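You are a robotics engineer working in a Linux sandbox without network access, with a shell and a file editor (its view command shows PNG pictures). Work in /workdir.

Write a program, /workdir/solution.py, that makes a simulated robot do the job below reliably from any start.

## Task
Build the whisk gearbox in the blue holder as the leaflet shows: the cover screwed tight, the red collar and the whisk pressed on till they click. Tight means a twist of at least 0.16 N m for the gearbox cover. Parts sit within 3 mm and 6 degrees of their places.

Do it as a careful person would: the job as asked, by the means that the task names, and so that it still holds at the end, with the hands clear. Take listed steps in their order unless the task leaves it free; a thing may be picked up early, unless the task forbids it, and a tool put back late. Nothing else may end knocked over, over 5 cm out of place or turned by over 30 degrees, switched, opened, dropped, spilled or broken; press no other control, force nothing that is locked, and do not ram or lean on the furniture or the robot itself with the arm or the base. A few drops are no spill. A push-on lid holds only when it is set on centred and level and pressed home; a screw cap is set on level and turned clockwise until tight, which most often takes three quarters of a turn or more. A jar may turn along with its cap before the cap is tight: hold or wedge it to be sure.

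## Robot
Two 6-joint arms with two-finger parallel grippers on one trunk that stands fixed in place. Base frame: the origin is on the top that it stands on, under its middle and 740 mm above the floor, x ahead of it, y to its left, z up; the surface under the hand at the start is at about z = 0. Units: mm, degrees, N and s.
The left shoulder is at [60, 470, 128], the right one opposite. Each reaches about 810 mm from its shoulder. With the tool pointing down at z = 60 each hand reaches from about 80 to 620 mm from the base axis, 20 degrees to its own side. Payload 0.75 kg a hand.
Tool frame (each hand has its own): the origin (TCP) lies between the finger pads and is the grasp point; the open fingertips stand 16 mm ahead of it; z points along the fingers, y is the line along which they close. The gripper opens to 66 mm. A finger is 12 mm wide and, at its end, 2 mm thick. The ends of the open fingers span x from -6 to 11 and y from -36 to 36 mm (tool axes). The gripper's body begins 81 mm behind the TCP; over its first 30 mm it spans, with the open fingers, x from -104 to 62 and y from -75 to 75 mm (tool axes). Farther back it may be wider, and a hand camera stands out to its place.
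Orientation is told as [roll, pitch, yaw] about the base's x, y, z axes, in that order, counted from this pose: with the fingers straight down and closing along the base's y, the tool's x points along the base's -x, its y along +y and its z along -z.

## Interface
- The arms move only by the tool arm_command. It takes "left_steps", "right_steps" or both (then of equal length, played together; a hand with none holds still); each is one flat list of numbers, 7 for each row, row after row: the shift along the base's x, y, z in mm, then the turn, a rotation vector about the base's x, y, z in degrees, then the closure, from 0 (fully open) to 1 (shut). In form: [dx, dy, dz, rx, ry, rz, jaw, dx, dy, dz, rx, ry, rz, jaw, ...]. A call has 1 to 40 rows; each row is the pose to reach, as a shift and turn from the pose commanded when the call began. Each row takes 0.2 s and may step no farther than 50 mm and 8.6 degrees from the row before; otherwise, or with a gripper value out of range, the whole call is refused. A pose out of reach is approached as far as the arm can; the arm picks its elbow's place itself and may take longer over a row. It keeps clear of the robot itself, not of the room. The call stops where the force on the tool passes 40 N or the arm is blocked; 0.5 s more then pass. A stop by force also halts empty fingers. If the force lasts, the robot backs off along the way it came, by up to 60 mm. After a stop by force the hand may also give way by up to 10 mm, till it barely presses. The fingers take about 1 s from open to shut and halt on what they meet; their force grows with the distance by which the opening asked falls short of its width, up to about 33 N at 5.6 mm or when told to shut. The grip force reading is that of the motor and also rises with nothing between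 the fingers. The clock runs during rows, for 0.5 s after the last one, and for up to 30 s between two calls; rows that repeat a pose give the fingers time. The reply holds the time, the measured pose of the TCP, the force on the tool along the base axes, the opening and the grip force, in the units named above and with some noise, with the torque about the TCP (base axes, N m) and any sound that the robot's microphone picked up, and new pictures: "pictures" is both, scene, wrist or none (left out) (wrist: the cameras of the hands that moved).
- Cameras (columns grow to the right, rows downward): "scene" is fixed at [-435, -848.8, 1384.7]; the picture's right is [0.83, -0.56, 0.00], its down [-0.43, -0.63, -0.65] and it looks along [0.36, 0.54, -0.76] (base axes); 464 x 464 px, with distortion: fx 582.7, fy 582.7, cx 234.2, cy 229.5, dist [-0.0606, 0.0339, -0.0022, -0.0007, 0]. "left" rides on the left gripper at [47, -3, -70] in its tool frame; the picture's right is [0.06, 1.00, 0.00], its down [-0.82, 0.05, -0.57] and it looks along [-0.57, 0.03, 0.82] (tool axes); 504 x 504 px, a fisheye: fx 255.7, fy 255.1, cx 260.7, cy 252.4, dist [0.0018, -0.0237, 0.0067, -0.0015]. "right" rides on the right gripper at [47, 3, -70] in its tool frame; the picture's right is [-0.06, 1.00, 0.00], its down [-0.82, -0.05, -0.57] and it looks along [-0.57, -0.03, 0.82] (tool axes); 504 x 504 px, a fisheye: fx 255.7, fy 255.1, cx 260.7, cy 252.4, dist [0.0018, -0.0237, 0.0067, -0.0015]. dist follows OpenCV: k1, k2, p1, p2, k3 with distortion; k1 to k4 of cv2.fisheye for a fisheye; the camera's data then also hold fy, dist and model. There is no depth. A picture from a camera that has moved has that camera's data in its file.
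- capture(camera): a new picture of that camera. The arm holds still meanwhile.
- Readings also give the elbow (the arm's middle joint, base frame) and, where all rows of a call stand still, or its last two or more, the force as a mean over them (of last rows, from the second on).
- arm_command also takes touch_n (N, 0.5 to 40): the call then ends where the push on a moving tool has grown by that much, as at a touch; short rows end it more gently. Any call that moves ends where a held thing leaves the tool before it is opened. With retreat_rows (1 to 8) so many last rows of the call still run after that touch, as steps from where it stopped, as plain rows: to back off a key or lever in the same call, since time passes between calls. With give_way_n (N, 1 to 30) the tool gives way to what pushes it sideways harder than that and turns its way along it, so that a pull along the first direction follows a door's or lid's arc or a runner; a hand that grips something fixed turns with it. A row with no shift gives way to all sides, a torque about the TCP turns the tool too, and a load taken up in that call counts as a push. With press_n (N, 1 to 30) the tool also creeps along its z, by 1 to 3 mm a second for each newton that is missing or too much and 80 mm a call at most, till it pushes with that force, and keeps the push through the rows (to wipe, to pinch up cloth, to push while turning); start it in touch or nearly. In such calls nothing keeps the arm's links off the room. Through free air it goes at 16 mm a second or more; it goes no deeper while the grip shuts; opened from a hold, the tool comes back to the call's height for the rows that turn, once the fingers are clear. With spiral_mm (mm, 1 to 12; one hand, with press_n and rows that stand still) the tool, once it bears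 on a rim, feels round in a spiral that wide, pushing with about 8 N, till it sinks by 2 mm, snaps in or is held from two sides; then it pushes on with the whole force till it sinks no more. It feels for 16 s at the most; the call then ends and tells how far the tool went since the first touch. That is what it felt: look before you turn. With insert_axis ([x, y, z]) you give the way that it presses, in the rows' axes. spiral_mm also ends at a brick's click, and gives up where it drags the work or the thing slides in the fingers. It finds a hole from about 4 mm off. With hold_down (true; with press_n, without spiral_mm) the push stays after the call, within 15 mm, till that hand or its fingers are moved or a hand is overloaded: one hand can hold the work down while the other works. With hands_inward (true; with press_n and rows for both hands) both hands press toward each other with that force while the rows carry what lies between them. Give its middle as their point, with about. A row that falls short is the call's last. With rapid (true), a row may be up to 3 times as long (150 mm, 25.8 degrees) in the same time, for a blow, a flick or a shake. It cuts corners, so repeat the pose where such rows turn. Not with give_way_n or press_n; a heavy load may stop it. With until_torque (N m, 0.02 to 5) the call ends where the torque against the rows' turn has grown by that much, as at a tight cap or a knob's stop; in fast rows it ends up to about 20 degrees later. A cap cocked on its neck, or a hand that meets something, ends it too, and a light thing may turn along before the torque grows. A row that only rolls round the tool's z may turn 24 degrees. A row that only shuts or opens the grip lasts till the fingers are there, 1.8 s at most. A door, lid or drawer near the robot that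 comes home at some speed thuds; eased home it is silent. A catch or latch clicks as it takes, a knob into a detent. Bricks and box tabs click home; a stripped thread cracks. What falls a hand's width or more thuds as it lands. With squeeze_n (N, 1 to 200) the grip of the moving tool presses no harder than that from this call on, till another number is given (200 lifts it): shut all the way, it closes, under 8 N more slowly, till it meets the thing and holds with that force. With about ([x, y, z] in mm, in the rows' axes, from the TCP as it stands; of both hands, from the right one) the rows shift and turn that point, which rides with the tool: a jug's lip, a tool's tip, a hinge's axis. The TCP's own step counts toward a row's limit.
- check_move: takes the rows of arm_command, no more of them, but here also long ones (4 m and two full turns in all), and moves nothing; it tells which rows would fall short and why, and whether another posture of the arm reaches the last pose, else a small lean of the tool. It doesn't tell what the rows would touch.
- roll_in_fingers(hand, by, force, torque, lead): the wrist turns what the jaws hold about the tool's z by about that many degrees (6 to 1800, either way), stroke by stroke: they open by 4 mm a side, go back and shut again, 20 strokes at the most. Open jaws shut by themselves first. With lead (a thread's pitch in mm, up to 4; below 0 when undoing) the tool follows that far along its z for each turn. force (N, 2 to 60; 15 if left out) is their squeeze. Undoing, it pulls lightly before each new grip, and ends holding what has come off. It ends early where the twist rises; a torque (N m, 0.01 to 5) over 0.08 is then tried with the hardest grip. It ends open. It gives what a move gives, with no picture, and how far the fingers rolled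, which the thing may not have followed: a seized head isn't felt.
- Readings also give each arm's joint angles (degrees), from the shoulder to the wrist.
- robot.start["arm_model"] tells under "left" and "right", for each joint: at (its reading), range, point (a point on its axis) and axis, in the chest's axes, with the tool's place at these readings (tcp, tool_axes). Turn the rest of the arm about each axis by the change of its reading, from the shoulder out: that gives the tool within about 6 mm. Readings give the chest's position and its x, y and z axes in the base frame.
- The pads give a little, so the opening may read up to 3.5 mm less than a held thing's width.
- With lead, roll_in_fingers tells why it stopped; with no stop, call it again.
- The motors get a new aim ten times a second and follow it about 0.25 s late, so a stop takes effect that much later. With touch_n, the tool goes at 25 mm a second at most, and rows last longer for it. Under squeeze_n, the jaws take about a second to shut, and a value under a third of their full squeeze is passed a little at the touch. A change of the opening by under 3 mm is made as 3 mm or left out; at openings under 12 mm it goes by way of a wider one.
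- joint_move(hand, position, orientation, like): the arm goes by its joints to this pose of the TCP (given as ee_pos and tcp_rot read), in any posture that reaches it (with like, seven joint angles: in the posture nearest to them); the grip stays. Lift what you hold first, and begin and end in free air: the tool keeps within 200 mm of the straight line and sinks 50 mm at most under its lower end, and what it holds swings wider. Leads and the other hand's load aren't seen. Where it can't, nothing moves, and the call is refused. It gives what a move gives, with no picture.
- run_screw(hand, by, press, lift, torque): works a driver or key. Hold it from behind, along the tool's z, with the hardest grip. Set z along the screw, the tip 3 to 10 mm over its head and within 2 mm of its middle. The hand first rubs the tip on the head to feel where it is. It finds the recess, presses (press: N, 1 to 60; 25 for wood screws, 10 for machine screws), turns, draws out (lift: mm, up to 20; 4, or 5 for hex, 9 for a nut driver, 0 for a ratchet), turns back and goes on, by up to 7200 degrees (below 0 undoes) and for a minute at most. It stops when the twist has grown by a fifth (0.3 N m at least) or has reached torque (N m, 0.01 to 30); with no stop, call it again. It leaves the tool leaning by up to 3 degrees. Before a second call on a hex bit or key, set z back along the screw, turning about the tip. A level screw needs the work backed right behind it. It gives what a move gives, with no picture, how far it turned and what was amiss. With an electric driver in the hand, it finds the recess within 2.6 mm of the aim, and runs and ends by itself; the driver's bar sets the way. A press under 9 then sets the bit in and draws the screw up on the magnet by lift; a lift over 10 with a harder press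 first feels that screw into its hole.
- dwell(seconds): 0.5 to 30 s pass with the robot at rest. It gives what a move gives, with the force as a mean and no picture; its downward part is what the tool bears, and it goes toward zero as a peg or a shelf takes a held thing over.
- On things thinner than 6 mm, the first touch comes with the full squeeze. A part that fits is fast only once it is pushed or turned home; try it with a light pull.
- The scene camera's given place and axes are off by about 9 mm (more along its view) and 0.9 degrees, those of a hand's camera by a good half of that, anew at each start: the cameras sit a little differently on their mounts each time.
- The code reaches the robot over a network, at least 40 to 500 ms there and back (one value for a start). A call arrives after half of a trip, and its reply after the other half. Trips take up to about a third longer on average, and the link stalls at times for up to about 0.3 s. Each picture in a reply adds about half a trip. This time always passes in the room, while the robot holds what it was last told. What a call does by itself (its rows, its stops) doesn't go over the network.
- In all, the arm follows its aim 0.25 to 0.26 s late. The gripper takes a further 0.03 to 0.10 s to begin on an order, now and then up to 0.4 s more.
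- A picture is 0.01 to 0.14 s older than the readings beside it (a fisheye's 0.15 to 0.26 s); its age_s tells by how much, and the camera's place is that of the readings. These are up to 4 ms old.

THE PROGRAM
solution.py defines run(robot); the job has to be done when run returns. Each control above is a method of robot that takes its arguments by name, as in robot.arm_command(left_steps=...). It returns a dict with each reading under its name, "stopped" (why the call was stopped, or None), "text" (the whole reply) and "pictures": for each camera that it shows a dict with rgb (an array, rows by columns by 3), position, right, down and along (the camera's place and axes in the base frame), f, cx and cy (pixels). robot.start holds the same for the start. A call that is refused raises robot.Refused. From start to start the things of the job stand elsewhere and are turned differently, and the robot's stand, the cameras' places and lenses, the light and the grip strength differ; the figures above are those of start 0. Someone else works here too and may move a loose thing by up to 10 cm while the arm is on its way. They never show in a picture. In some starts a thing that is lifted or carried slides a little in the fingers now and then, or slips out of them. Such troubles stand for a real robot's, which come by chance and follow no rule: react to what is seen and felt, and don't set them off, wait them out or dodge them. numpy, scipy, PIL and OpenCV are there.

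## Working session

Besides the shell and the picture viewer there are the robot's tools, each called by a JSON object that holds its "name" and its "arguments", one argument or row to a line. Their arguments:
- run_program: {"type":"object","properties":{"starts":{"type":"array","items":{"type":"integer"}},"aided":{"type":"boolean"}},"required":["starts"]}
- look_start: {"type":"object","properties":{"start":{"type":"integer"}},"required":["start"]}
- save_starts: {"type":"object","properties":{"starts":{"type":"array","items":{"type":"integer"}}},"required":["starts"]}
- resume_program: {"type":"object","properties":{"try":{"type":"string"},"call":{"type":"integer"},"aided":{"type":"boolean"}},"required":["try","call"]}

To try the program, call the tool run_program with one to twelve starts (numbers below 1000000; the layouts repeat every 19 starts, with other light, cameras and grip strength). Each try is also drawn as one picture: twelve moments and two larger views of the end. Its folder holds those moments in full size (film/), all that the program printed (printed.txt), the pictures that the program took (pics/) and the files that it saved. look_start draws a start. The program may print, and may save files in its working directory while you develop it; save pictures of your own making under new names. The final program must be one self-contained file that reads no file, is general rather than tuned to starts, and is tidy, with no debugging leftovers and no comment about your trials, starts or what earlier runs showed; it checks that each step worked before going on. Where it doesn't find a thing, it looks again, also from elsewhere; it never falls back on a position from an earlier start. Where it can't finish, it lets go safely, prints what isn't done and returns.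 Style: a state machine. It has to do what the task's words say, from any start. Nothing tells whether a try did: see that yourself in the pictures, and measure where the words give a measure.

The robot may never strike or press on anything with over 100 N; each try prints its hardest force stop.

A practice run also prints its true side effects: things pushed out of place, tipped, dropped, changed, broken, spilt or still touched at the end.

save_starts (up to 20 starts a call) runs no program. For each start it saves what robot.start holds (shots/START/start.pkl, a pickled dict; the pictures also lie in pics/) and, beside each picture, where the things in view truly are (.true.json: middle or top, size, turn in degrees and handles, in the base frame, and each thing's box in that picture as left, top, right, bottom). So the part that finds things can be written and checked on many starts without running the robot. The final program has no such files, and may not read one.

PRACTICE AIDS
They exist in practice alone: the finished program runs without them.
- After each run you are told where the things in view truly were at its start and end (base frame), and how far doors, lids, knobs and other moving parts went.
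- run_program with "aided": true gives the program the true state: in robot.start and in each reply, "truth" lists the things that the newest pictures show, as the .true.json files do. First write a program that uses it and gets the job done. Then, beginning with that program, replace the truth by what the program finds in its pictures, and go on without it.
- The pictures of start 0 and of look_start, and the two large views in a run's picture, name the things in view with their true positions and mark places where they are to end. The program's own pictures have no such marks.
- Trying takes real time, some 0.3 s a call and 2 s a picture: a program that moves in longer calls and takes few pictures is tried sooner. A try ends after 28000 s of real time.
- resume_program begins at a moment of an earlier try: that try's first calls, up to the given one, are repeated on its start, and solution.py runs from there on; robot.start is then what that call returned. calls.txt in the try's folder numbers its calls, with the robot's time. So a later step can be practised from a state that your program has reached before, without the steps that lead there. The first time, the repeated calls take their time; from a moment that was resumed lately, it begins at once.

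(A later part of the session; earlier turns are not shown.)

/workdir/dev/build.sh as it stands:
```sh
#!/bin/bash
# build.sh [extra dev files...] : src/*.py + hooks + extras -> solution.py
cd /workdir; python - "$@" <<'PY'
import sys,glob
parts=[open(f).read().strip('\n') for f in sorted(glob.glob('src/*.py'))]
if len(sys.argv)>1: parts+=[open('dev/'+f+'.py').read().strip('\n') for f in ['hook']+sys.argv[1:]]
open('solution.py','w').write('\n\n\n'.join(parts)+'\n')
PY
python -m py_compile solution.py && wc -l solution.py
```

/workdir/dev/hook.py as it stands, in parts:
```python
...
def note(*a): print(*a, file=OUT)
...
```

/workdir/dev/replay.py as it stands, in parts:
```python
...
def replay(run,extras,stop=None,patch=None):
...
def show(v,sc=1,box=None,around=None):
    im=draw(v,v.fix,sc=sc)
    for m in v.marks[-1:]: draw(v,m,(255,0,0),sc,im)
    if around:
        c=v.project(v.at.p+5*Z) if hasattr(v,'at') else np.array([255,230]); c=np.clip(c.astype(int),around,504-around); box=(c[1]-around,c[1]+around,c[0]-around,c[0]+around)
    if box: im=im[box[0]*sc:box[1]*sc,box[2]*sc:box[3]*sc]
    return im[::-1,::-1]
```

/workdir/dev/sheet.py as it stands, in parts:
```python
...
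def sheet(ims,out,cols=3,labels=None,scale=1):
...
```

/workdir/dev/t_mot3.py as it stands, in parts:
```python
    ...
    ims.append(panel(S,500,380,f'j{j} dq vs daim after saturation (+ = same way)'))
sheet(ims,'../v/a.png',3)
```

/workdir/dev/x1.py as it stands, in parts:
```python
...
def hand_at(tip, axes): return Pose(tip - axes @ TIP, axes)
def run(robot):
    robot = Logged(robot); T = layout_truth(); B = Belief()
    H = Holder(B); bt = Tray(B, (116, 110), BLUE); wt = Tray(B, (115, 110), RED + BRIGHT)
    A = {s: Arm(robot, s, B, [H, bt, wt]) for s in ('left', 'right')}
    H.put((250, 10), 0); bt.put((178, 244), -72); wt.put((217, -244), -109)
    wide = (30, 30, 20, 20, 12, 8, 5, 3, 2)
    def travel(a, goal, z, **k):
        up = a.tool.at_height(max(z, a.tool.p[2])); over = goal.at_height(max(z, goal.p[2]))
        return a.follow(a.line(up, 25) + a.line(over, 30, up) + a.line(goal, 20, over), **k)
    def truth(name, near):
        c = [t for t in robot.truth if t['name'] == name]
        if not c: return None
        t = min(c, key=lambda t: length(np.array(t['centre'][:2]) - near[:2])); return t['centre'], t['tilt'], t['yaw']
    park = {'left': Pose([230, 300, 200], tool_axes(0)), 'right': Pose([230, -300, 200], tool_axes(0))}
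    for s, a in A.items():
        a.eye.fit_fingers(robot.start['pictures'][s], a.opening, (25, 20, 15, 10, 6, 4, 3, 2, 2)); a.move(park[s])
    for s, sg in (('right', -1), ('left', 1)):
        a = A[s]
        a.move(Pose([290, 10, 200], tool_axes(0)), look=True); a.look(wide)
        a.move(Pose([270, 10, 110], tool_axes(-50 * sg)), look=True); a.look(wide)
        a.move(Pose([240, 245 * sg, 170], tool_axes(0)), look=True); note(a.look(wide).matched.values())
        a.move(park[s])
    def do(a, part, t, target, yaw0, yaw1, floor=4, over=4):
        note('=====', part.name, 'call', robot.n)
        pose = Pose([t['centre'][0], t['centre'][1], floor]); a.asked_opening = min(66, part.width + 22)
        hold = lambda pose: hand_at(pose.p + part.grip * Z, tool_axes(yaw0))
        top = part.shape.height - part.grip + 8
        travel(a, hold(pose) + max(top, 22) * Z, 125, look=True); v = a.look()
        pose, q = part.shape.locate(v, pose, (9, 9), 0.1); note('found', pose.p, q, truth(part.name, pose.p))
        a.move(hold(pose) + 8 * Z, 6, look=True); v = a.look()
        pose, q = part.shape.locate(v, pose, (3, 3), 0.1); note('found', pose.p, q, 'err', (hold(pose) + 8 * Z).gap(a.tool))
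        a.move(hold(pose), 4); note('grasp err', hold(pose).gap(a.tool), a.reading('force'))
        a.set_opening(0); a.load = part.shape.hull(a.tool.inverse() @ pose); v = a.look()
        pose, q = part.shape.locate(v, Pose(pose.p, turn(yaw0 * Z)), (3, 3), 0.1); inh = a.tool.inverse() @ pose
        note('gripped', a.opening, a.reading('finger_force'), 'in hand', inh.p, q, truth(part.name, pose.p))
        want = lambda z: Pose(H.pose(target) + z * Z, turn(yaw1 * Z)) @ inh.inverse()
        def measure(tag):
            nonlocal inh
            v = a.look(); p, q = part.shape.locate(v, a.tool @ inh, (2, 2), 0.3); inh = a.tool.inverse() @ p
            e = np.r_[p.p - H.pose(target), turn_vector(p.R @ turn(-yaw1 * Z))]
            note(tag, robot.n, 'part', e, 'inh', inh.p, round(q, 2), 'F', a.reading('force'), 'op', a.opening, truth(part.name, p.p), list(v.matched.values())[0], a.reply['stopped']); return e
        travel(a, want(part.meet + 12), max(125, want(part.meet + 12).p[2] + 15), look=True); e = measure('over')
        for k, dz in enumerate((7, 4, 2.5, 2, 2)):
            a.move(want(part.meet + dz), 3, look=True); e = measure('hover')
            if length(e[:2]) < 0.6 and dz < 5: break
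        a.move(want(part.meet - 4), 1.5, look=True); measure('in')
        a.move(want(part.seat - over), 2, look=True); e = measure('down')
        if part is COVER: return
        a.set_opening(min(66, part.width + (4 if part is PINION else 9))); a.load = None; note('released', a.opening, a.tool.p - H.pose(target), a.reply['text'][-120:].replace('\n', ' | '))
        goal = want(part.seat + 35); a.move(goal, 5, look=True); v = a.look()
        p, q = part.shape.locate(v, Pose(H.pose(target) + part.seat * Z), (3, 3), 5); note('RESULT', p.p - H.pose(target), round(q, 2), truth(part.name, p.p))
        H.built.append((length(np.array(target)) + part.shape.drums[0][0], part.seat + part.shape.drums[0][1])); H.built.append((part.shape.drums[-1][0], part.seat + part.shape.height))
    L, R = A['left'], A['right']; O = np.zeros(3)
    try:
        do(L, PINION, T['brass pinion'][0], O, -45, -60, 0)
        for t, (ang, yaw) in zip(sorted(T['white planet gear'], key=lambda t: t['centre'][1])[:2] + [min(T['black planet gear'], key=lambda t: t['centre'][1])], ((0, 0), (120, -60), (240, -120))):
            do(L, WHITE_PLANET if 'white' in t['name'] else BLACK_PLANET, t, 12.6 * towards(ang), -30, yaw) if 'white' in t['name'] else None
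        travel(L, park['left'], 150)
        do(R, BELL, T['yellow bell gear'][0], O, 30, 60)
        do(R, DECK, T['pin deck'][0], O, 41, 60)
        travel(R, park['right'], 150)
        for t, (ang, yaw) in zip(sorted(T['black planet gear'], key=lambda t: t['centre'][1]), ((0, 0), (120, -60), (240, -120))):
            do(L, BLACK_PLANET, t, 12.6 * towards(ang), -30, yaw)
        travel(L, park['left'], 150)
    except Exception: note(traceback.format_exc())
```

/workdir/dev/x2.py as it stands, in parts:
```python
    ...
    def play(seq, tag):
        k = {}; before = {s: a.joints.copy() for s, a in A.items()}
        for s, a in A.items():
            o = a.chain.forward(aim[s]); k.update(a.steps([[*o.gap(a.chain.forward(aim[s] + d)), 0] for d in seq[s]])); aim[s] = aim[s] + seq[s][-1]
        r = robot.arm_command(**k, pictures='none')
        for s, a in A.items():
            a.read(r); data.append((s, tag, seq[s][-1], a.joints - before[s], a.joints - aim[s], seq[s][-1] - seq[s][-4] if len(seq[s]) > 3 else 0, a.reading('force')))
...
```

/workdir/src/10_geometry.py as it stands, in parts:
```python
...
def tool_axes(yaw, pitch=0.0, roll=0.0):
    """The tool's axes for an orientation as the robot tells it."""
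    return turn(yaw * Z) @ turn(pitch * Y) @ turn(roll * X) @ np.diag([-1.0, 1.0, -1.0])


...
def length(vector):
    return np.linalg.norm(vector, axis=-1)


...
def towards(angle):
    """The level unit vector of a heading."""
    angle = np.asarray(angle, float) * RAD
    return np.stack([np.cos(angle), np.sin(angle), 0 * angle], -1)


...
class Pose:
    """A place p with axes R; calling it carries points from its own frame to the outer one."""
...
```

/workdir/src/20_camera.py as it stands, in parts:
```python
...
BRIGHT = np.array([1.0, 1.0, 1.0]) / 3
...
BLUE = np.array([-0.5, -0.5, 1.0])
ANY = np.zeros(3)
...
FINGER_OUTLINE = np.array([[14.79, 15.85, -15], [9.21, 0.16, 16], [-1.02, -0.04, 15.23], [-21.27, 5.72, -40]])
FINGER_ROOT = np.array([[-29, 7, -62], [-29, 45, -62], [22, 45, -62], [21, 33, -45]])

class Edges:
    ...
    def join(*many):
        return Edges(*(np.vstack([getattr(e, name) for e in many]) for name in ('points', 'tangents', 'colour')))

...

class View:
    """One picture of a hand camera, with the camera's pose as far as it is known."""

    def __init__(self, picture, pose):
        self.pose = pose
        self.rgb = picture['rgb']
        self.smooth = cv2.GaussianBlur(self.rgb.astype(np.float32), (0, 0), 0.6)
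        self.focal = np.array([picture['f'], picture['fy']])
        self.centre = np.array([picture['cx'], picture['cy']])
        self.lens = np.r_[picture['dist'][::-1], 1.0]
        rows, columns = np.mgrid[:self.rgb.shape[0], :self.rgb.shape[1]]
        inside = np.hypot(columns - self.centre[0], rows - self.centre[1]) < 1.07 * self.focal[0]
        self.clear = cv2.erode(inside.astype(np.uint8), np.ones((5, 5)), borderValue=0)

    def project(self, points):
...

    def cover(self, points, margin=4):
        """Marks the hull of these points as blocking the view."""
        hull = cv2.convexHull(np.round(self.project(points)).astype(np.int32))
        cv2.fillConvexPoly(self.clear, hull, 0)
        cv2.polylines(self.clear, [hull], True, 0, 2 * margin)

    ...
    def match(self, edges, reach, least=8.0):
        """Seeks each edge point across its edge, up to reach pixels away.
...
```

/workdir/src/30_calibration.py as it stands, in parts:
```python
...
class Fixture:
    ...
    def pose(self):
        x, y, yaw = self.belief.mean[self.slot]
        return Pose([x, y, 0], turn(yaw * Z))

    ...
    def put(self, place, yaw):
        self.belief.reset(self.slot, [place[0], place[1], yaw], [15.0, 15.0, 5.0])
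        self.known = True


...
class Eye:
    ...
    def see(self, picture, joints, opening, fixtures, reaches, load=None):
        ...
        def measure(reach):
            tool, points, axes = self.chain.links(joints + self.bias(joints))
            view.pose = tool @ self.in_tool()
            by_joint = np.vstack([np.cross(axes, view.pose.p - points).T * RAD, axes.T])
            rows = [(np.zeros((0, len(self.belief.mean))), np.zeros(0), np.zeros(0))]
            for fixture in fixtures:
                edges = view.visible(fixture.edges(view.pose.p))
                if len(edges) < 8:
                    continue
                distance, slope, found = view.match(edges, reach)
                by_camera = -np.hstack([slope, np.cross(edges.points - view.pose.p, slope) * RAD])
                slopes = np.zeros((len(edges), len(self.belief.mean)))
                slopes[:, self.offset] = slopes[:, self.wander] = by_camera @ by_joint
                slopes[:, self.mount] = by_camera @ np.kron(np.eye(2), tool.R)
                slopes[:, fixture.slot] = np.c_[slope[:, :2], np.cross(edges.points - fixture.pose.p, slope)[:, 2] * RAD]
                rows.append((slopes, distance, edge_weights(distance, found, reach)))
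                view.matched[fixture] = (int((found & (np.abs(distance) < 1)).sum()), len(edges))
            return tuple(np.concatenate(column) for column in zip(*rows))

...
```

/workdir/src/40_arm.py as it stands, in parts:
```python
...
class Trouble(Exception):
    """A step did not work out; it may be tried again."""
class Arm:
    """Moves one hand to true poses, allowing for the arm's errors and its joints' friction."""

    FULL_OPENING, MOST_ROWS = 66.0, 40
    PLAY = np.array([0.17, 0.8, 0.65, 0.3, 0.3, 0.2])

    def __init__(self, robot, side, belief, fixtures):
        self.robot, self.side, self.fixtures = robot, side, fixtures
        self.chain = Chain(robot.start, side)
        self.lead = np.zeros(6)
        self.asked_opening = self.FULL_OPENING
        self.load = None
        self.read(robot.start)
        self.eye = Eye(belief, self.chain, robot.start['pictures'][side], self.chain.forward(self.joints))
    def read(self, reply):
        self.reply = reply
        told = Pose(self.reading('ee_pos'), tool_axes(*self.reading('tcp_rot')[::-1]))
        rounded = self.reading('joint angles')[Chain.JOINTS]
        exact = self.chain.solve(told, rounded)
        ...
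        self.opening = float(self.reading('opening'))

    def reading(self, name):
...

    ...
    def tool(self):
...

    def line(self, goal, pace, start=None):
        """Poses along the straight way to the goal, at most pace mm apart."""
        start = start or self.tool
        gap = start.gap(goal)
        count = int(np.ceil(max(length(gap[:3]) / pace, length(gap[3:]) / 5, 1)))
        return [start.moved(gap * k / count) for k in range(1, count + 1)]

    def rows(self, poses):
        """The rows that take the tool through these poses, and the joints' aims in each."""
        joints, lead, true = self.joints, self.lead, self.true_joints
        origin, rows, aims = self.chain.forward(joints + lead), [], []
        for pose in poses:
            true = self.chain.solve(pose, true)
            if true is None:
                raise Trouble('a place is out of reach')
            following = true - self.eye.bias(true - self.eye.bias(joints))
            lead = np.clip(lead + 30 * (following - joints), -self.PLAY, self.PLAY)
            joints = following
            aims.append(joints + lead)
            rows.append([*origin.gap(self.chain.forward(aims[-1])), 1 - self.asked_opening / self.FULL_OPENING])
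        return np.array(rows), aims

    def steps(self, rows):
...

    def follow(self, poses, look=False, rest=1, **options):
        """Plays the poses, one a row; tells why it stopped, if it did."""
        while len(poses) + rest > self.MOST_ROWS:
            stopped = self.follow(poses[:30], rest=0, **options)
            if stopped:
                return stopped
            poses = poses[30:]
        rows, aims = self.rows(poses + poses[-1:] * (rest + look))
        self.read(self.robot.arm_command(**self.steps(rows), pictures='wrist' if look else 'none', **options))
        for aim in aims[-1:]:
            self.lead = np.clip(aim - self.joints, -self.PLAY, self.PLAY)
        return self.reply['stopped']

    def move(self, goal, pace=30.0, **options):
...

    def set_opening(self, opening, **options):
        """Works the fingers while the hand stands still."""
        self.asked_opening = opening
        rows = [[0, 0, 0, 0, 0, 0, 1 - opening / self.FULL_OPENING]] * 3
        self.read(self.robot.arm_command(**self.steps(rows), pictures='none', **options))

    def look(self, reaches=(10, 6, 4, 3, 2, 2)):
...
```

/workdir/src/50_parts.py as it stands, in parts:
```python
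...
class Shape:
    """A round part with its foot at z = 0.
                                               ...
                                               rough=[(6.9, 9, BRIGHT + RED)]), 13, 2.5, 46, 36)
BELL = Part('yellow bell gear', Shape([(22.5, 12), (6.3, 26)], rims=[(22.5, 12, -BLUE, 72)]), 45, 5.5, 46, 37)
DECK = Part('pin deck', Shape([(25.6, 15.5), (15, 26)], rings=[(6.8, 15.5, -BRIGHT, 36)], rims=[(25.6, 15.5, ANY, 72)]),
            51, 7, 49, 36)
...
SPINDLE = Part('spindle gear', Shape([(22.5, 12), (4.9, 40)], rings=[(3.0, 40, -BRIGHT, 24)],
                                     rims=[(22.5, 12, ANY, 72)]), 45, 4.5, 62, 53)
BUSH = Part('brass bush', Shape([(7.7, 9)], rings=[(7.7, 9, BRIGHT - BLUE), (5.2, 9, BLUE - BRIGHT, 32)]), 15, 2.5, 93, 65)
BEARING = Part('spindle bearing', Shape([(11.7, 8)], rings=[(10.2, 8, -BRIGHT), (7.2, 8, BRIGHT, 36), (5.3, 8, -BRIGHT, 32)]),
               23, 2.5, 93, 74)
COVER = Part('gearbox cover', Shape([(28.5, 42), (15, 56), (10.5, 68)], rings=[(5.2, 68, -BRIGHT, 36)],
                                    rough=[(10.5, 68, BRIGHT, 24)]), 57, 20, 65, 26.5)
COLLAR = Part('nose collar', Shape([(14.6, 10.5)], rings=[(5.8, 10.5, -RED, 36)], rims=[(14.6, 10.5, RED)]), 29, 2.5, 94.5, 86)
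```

View /workdir/v/m_scene_0.png

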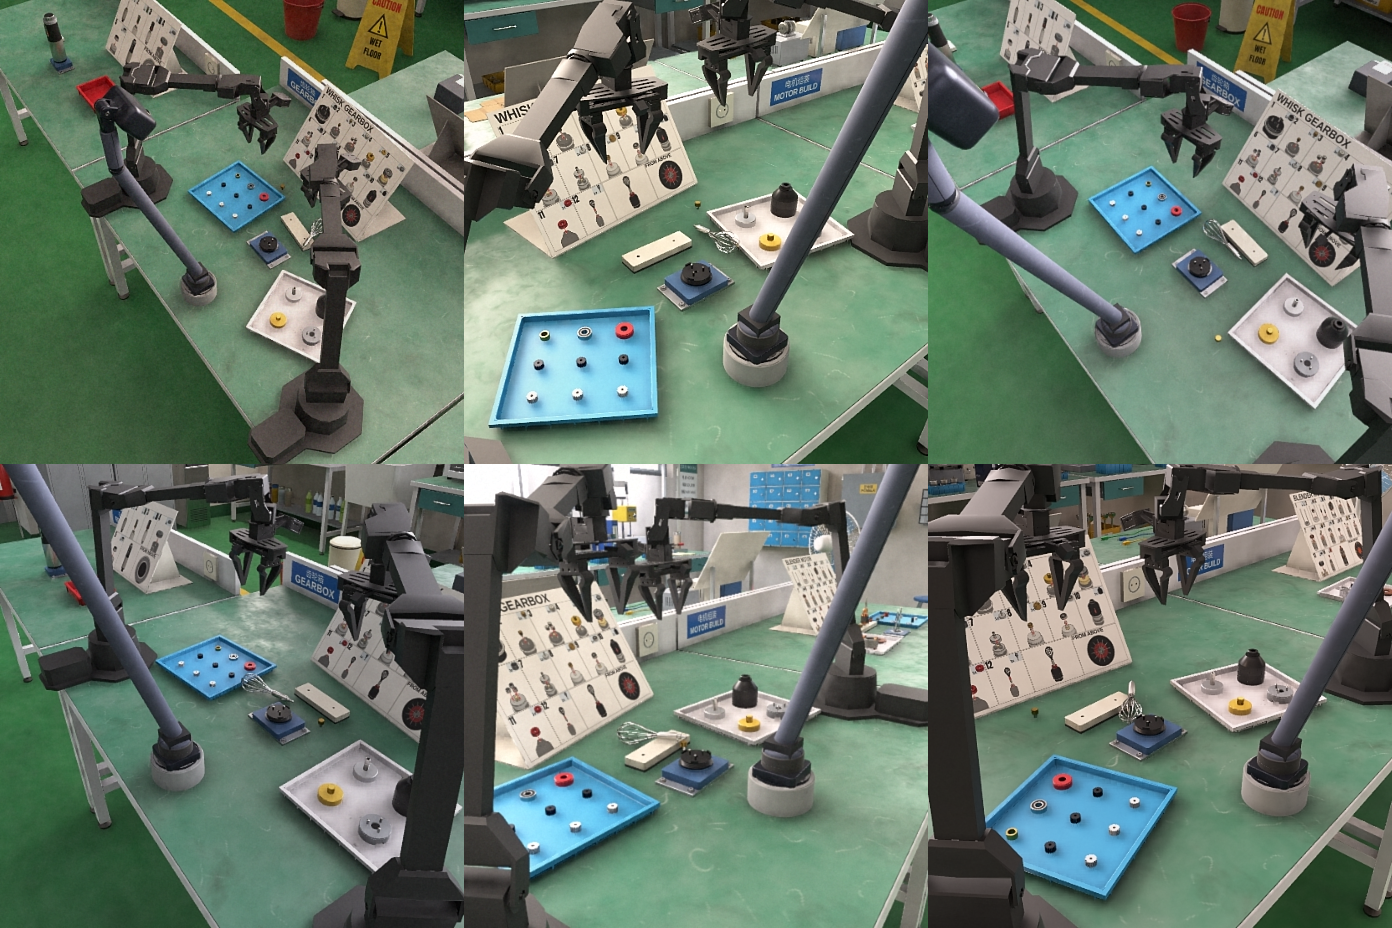

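```bash
cd /workdir; python - <<'EOF'
def sub(p,*pairs):
    s=open(p).read()
    for a,b in pairs:
        assert a in s,(p,a); s=s.replace(a,b)
    open(p,'w').write(s)
sub('src/20_camera.py',
("    def cover(self, points, margin=4):","""    def tinted(self):
        \"\"\"This view with light and shade taken out.\"\"\"
        other = copy.copy(self)
        other.smooth = tint(self.smooth) * 100
        return other

    def cover(self, points, margin=4):"""),
("class View:",'''def tint(rgb):
    """Colour without its brightness: each channel's logarithm less their mean."""
    logarithm = np.log(rgb.astype(np.float32) + 8)
    return logarithm - logarithm.mean(-1, keepdims=True)


class View:'''),
("np.array([[-29, 7, -62], [-29, 45, -62], [22, 45, -62], [21, 33, -45]])","np.array([[-29, 7, -62], [-29, 70, -62], [30, 70, -55], [21, 33, -45]])"),
("< 1.07 * self.focal[0]\n","< 1.07 * self.focal[0]\n        inside &= rows < self.centre[1] + 0.72 * self.focal[1]\n"))
sub('src/30_calibration.py',
("distance, slope, found = view.match(edges, reach)\n                by_camera","distance, slope, found = (view.tinted() if reach > 3 else view).match(edges, reach)\n                by_camera"),
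("                if len(edges) < 8:","                if len(edges) < 14:"))
sub('src/40_arm.py',
("    PLAY = np.array([0.17, 0.8, 0.65, 0.3, 0.3, 0.2])\n",""),
("    def line(self,",'''    def play(self, pose):
        """How far each joint's aim must lead it before friction lets it move."""
        return np.array([0.14, 0.0017 * length((pose.p - self.chain.shoulder)[:2]), 0.37, 0.17, 0.18, 0.12])

    def line(self,'''),
("            lead = np.clip(lead + 30 * (following - joints), -self.PLAY, self.PLAY)\n","            play = self.play(pose)\n            lead = np.clip(lead + 12 * (following - joints), -play, play)\n"),
("        for aim in aims[-1:]:\n            self.lead = np.clip(aim - self.joints, -self.PLAY, self.PLAY)\n","        play = self.play(poses[-1])\n        self.lead = np.clip(aims[-1] - self.joints, -play, play)\n"),
("    def set_opening(self,",'''    def settle(self, goal, tolerance, pace=4.0):
        """Moves to the goal and corrects till it is within the tolerance along the tool's axes."""
        for _ in range(6):
            if self.move(goal, pace):
                raise Trouble('the hand met something')
            if (np.abs((goal.p - self.tool.p) @ goal.R) < tolerance).all():
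                return

    def stand(self, rows=3, look=False, **options):
        """A call whose rows stand still."""
        row = [0, 0, 0, 0, 0, 0, 1 - self.asked_opening / self.FULL_OPENING]
        self.read(self.robot.arm_command(**self.steps([row] * rows), pictures='wrist' if look else 'none', **options))

    def set_opening(self,'''),
("""        rows = [[0, 0, 0, 0, 0, 0, 1 - opening / self.FULL_OPENING]] * 3
        self.read(self.robot.arm_command(**self.steps(rows), pictures='none', **options))
""","        self.stand(**options)\n"))
sub('src/50_parts.py',("45, 5.5, 46, 37)","45, 5.5, 46, 36)"),("Shape([(25.6, 15.5), (15, 26)], rings=[(6.8, 15.5, -BRIGHT, 36)], rims=[(25.6, 15.5, ANY, 72)])","Shape([(25.6, 16), (2, 26)], rings=[(6.8, 16, -BRIGHT, 36)], rims=[(25.6, 16, ANY, 72)])"))
open('dev/ed.py','w').write('''def sub(p,*pairs):
    p='/workdir/'+p; s=open(p).read()
    for a,b in pairs:
        assert s.count(a)==1,(p,s.count(a),a); s=s.replace(a,b)
    open(p,'w').write(s)
''')
sub('dev/x1.py',
("H.put((250, 10), 0); bt.put((178, 244), -72); wt.put((217, -244), -109)","H.put((250, 10), 0)"),
("a.move(Pose([240, 245 * sg, 170], tool_axes(0)), look=True); note","(bt.put((178, 244), -72) if sg > 0 else wt.put((217, -244), -109)); a.move(Pose([240, 245 * sg, 170], tool_axes(0)), look=True); note"),
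("a.move(hold(pose), 4); note(","a.settle(hold(pose), (1.5, 2, 1.2)); note(robot.n, "),
("floor=4, over=4):","floor=4, miss=(0, 0), force=6):"),
("""        for k, dz in enumerate((7, 4, 2.5, 2, 2)):
            a.move(want(part.meet + dz), 3, look=True); e = measure('hover')
            if length(e[:2]) < 0.6 and dz < 5: break
        a.move(want(part.meet - 4), 1.5, look=True); measure('in')
        a.move(want(part.seat - over), 2, look=True); e = measure('down')
        if part is COVER: return
""","""        a.settle(want(part.meet + 3) + np.r_[miss, 0], (1, 1, 2), 3); a.stand(look=True); measure('hover')
        t0 = a.reply['clock']; a.stand(10, True, press_n=force, spiral_mm=4); measure('spiral'); note('   ', round(a.reply['clock'] - t0, 1), said(a))
        if (a.tool @ inh).p[2] > part.seat + 2.5 or part is COLLAR: a.stand(10, True, press_n=20 if part is COLLAR else force); measure('press'); note('   ', said(a))
        if part is COVER:
            for k in range(2):
                a.read(robot.roll_in_fingers(hand=a.side, by=540, force=15, torque=0.25, lead=2)); note('roll', robot.n, a.tool.p - H.pose(target), a.opening, a.reading('wrist_torque'), said(a))
                a.asked_opening = 66; a.stand(look=True); note(truth(part.name, H.pose.p))
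"""),
("a.tool.p - H.pose(target), a.reply['text'][-120:].replace('\\n', ' | '))","a.tool.p - H.pose(target), said(a))"),
("        goal = want(part.seat + 35); a.move","        goal = a.tool + max(35, part.meet - part.seat + 25, part.shape.height) * Z; a.move"),
("def run(robot):","def said(a): return ' | '.join(l for l in a.reply['text'].split('\\n') if not l.startswith(('left_', 'right_', 'chest', 'left joints', 'right joints', 'clock')))\ndef run(robot):"),
("O, -45, -60, 0)","O, -45, -60, 0, (1.5, 1.5))"),
("12.6 * towards(ang), -30, yaw) if","12.6 * towards(ang), -30, yaw, miss=2.5 * towards(ang + 90)[:2]) if"),
("O, 30, 60)","O, 30, 60, miss=(2, -1))"),
("12.6 * towards(ang), -30, yaw)\n        travel(L, park['left'], 150)","""12.6 * towards(ang), -30, yaw, miss=ang / 100 * towards(-ang)[:2])
        travel(L, park['left'], 150)
        do(R, SPINDLE, T['spindle gear'][0], O, 30, 60)
        travel(R, park['right'], 150)
        do(L, BUSH, T['brass bush'][0], O, -30, -60, miss=(1.5, 0))
        do(L, BEARING, T['spindle bearing'][0], O, -30, -60, miss=(0, 1.5))
        travel(L, park['left'], 170)
        do(R, COVER, T['gearbox cover'][0], O, 30, 60)
        travel(R, park['right'], 170)
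        do(L, COLLAR, T['nose collar'][0], O, -30, -60)
        travel(L, park['left'], 170)"""),
("max(125, want(part.meet + 12).p[2] + 15)","max(125, want(part.meet + 12).p[2] + 15, 150 * (part is COVER))"))
sub('src/50_parts.py',("57, 20, 65, 26.5)","57, 25, 94, 26.5)"))
EOF
dev/build.sh x1
```

```text
792 solution.py
```

{"name": "run_program", "arguments": {
  "starts": [5,24],
  "aided": true
}}

```text
start 5: the program ran to its end; ended at 654 s after 220 calls; force stops 0; side effects: none; picture: runs/013_start5/film.png
truly, at the start (base frame, mm): brass pinion middle [461.0, 98.0, 9.0], turned 29.0 degrees; yellow bell gear middle [188.0, -182.0, 17.0], turned -109.0 degrees; pin deck middle [156.0, -276.0, 17.0], turned -109.0 degrees; spindle gear middle [278.0, -212.0, 24.0], turned -109.0 degrees; brass bush middle [217.0, 325.0, 9.0], turned -72.0 degrees; spindle bearing middle [237.0, 263.0, 8.0], turned -72.0 degrees; white planet gear middle [99.0, 286.0, 9.0], turned -72.0 degrees; black planet gear middle [158.0, 306.0, 9.0], turned -72.0 degrees; white planet gear middle [119.0, 224.0, 9.0], turned -72.0 degrees; black planet gear middle [178.0, 244.0, 9.0], turned -72.0 degrees; white planet gear middle [140.0, 163.0, 9.0], turned -72.0 degrees; black planet gear middle [199.0, 182.0, 9.0], turned -72.0 degrees; gearbox cover middle [246.0, -307.0, 38.0], turned -109.0 degrees; nose collar middle [258.0, 201.0, 9.0], turned -72.0 degrees; wire whisk middle [347.0, -44.0, 24.0], turned 61.0 degrees; gear base middle [250.0, 10.0, 26.0], turned -90.0 degrees
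truly, at the end (base frame, mm): yellow bell gear middle [257.0, 8.0, 50.0], turned -103.0 degrees; pin deck middle [249.0, 103.0, 26.0], turned -115.0 degrees; spindle gear middle [305.0, 28.0, 15.0], turned -111.0 degrees; spindle bearing middle [216.0, -99.0, 12.0], turned 37.0 degrees; white planet gear middle [99.0, 286.0, 9.0], turned -72.0 degrees; black planet gear middle [204.0, -25.0, 5.0], turned -32.0 degrees; black planet gear middle [257.0, 98.0, 12.0], turned -127.0 degrees; gearbox cover middle [216.0, 107.0, 28.0], turned -102.0 degrees; nose collar middle [254.0, 4.0, 59.0], turned -82.0 degrees; wire whisk middle [347.0, -45.0, 24.0], turned 62.0 degrees; blue gear tray middle [178.0, 244.0, 8.0], turned -72.0 degrees; white gear tray middle [215.0, -244.0, 8.0], turned -109.0 degrees; gear base middle [250.0, 10.0, 26.0], turned -91.0 degrees; whisk block middle [375.0, 10.0, 9.0], turned -90.0 degrees

start 24: the program ran to its end; ended at 73 s after 28 calls; force stops 2, the hardest at 40 N; side effects: gb base is still touched; picture: runs/013_start24/film.png
truly, at the start (base frame, mm): brass pinion middle [461.0, 98.0, 9.0], turned 29.0 degrees; yellow bell gear middle [188.0, -182.0, 17.0], turned -109.0 degrees; pin deck middle [156.0, -276.0, 17.0], turned -109.0 degrees; spindle gear middle [278.0, -212.0, 24.0], turned -109.0 degrees; brass bush middle [217.0, 325.0, 9.0], turned -72.0 degrees; spindle bearing middle [237.0, 263.0, 8.0], turned -72.0 degrees; white planet gear middle [99.0, 286.0, 9.0], turned -72.0 degrees; black planet gear middle [158.0, 306.0, 9.0], turned -72.0 degrees; white planet gear middle [119.0, 225.0, 9.0], turned -72.0 degrees; black planet gear middle [178.0, 244.0, 9.0], turned -72.0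 degrees; white planet gear middle [140.0, 163.0, 9.0], turned -72.0 degrees; black planet gear middle [199.0, 182.0, 9.0], turned -72.0 degrees; gearbox cover middle [246.0, -307.0, 38.0], turned -109.0 degrees; nose collar middle [257.0, 201.0, 9.0], turned -72.0 degrees; wire whisk middle [347.0, -44.0, 24.0], turned 61.0 degrees; gear base middle [250.0, 10.0, 26.0], turned -90.0 degrees
truly, at the end (base frame, mm): brass pinion middle [146.0, 152.0, 42.0], turned 45.0 degrees; yellow bell gear middle [188.0, -182.0, 17.0], turned -109.0 degrees; pin deck middle [156.0, -276.0, 17.0], turned -109.0 degrees; spindle gear middle [278.0, -212.0, 24.0], turned -109.0 degrees; brass bush middle [217.0, 324.0, 9.0], turned -72.0 degrees; spindle bearing middle [237.0, 263.0, 8.0], turned -72.0 degrees; white planet gear middle [99.0, 286.0, 9.0], turned -72.0 degrees; black planet gear middle [158.0, 305.0, 9.0], turned -72.0 degrees; white planet gear middle [119.0, 224.0, 9.0], turned -72.0 degrees; black planet gear middle [178.0, 243.0, 9.0], turned -72.0 degrees; black planet gear middle [198.0, 182.0, 9.0], turned -72.0 degrees; gearbox cover middle [246.0, -307.0, 38.0], turned -109.0 degrees; nose collar middle [257.0, 201.0, 9.0], turned -72.0 degrees; wire whisk middle [347.0, -44.0, 24.0], turned 61.0 degrees; gear base middle [144.0, 153.0, 33.0], turned -61.0 degrees; blue gear tray middle [178.0, 243.0, 8.0], turned -72.0 degrees
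```

```bash
cd /workdir/runs; sed 's/  */ /g' 013_start24/out.txt | cut -c1-330 | head -16; echo; sed 's/  */ /g' 013_start5/out.txt | grep -v '^found\|^over' | cut -c1-330 | head -42
```

```text
dict_values([(39, 39), (80, 80)])
dict_values([(40, 41), (43, 69), 0])
===== brass pinion call 10
found [464.6 101.9 0.1] 0.9166666666666666 ([461.0, 98.0, 9.0], 0, 29.0)
found [464.9 102. 0.1] 0.9166666666666666 err [-2.3 3.9 -6.9 0.7 0.9 0.2]
16 grasp err [ 0.2 -0.4 1.1 -0.2 -0. -0. ] [-5.9 5.7 0.8]
gripped 9.9 33.6 in hand [ 4.5 1. 28. ] 0.6111111111111112 ([462.0, 98.0, 9.0], 1, 29.0)
over 19 part [-2.5 0.4 50.4 0.2 -0.2 -0.5] inh [ 4.9 -0.1 27.8] 0.88 F [ 0.7 -1.3 2.9] op 9.9 ([247.0, 10.0, 59.0], 1, 14.0) (73, 73) None
hover 22 part [ 1. 1.8 37.8 0.6 0.1 -0.1] inh [ 5. -0.1 27.6] 0.76 F [-4.4 10.1 -0.2] op 9.9 ([251.0, 12.0, 46.0], 1, 14.0) (70, 70) None
spiral 23 part [ 0.5 -0.8 27.8 0.6 0.1 -0.3] inh [ 5.1 -0.1 27.4] 0.76 F [-1.1 1.8 0.7] op 9.9 ([250.0, 9.0, 36.0], 3, 15.0) (71, 72) stopped in row 10 (left hand): it sank and bears again, or is held from two sides; the commanded pose is now the measured one
 3.4 the left tool went since the first touch: [-0.1, -0.3, -7.5] | stopped in row 10 (left hand): it sank and bears again, or is held from two sides; the commanded pose is now the measured one
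released 11.7 [ 3.3 -5.2 55.3] 
RESULT [ 2.9 2.7 26.3] 0.15 ([250.0, 9.0, 71.0], 0, 15.0)
===== white planet gear call 25
found [137.4 163.9 4. ] 0.7916666666666666 ([140.0, 162.0, 8.0], 1, -72.0)
found [135.5 163. 4. ] 0.4583333333333333 err [11.6 -7. 31.8 -2.9 -2. -0.2]

dict_values([(34, 35), (79, 79)])
dict_values([(39, 39), (46, 70), 0])
===== brass pinion call 10
16 grasp err [-0.5 0.5 0.4 -0.1 -0.1 -0.2] [ 8.8 -7.2 -2.4]
gripped 10.1 28.7 in hand [ 2.2 -0.3 27.7] 0.3888888888888889 ([462.0, 98.0, 9.0], 1, 29.0)
hover 22 part [ 2.4 1.7 40.4 0.2 -0.1 0.1] inh [ 2.5 -0.2 27.3] 0.68 F [-3.1 7.2 -1.5] op 10.1 ([252.0, 12.0, 50.0], 0, 15.0) (71, 71) None
spiral 23 part [-0.7 0.1 27. -0.9 -1.2 0.1] inh [ 2.5 -0.5 27. ] 0.42 F [-0.3 1.2 -0.1] op 10.1 ([249.0, 11.0, 36.0], 4, 15.0) (66, 66) stopped in row 10 (left hand): it sank and bears again, or is held from two sides; the commanded pose is now the measured one
 9.6 the left tool went since the first touch: [-4.8, 2.6, -9.1] | stopped in row 10 (left hand): it sank and bears again, or is held from two sides; the commanded pose is now the measured one
released 16.1 [ 2.9 -0.5 53.8] 
RESULT [-1.2 1.7 32.3] 1.0 ([250.0, 10.0, 36.0], 0, 15.0)
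===== white planet gear call 25
28 grasp err [-0.5 1.2 -0.5 0. 0.2 -0.2] [ 0.3 -1.4 3.7]
gripped 11.9 28.5 in hand [ 3.1 -0. 17.4] 1.0 ([140.0, 164.0, 9.0], 0, -73.0)
hover 36 part [ 0.4 3.1 50.7 0.1 -0. -0.1] inh [ 3. -0. 17.5] 1.0 F [ 0.2 -0.5 -3.9] op 11.9 ([263.0, 13.0, 56.0], 0, -43.0) (90, 91) None
spiral 37 part [ 1.4 -0.6 35.5 -1.3 -0.6 -0.2] inh [ 2.8 -0. 17.3] 1.0 F [ 3.7 -7.7 6.1] op 11.9 ([263.0, 9.0, 41.0], 0, -44.0) (82, 82) stopped in row 10 (left hand): it sank and bears again, or is held from two sides; the commanded pose is now the measured one
 5.3 the left tool went since the first touch: [-0.3, 0.4, -8.8] | stopped in row 10 (left hand): it sank and bears again, or is held from two sides; the commanded pose is now the measured one
released 21.7 [ 4.2 -0.6 52.3] 
RESULT [-1. -0.5 39.9] 1.0 ([263.0, 9.0, 41.0], 0, -43.0)
===== white planet gear call 39
42 grasp err [-0.2 0.6 0.3 -0.2 0.1 0.2] [ 0.1 -0.5 3. ]
gripped 11.9 28.6 in hand [ 3.1 -0.2 17.3] 1.0 ([120.0, 226.0, 9.0], 2, -76.0)
hover 50 part [-1.6 -1.2 49.8 0. -0.1 -0. ] inh [ 3.1 -0.1 17.3] 1.0 F [ 3.5 -4.7 -2.9] op 11.9 ([242.0, 21.0, 56.0], 2, -106.0) (44, 44) None
spiral 51 part [ 0.6 -8.4 43.3 -3.1 -0.7 -0.9] inh [ 3.2 -0.1 17.2] 1.0 F [-3.6 1.5 7.2] op 11.9 ([244.0, 14.0, 49.0], 5, -106.0) (65, 65) None
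 18.2 the left tool went since the first touch: [1.4, -2.7, -0.7]
press 52 part [ 0.6 -8.3 43.2 -3.2 -0.6 -0.9] inh [ 3.2 -0.1 17.2] 1.0 F [-2.1 -3.6 8.1] op 11.9 ([244.0, 14.0, 49.0], 5, -106.0) (65, 65) None
 
released 21.7 [ 1.8 -10.1 60.7] 
RESULT [ 1.4 -2.1 39.8] 0.25 ([234.0, 14.0, 42.0], 90, -115.0)
===== yellow bell gear call 55
58 grasp err [ 0.9 -0.7 -0.5 -0. 0. -0.1] [ 0.4 -1.2 2.8]
gripped 44.1 29.0 in hand [ 4.3 -0.1 20.1] 1.0 ([189.0, -182.0, 17.0], 0, -109.0)
hover 65 part [ 2.5 -1.3 47.5 -0. -0. -0.2] inh [ 4.6 -0.1 19.8] 1.0 F [ 2.3 4.1 -2.2] op 44.1 ([252.0, 9.0, 60.0], 0, -79.0) (58, 58) None
spiral 66 part [ 5.9 2.5 37.2 0.7 -0.6 0.1] inh [ 5.1 -0. 19.7] 0.89 F [ -4.3 -15. 9. ] op 44.1 ([256.0, 13.0, 51.0], 2, -77.0) (62, 63) None
 18.5 the right tool went since the first touch: [2.7, 1.6, -2.9]
released 53.5 [ 9.7 7.3 55.2] 
RESULT [ 4.7 1.6 37.9] 0.64 ([255.0, 13.0, 51.0], 6, -73.0)
===== pin deck call 68
71 grasp err [-0.3 0.4 0.4 -0.1 0.2 -0.2] [0.1 0.5 3.8]
gripped 50.8 28.8 in hand [ 4.4 -0.2 22.4] 0.7647058823529411 ([156.0, -276.0, 17.0], 0, -109.0)
hover 80 part [-0.6 0.9 51.2 0.1 -0.2 -0.1] inh [ 4.7 -0.1 22. ] 0.87 F [ 1.9 1.8 -3.6] op 50.0 ([249.0, 11.0, 64.0], 0, -97.0) (56, 56) None
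spiral 81 part [-0.7 -0.7 49.2 2.4 -1.3 -0.5] inh [ 4.6 -0.1 22.2] 0.78 F [2.6 1.4 4.9] op 50.0 ([249.0, 9.0, 62.0], 1, -98.0) (56, 56) None
 17.8 the right tool went since the first touch: [-1.0, -4.0, -0.7]
```

```bash
cd /workdir
cd dev; python - <<'EOF'
from replay import *
V,L=replay('013_start5',['x1'],12); v=V[9]
t=v.tinted().smooth
sheet([show(v,2,(0,260,80,420)),cv2.resize(np.clip(128+t@BLUE*1.5,0,255).astype(np.uint8)[:260,80:420][::-1,::-1],None,fx=2,fy=2)[...,None].repeat(3,2)],'../v/a.png',2)
EOF
```

```text
(no output)
```

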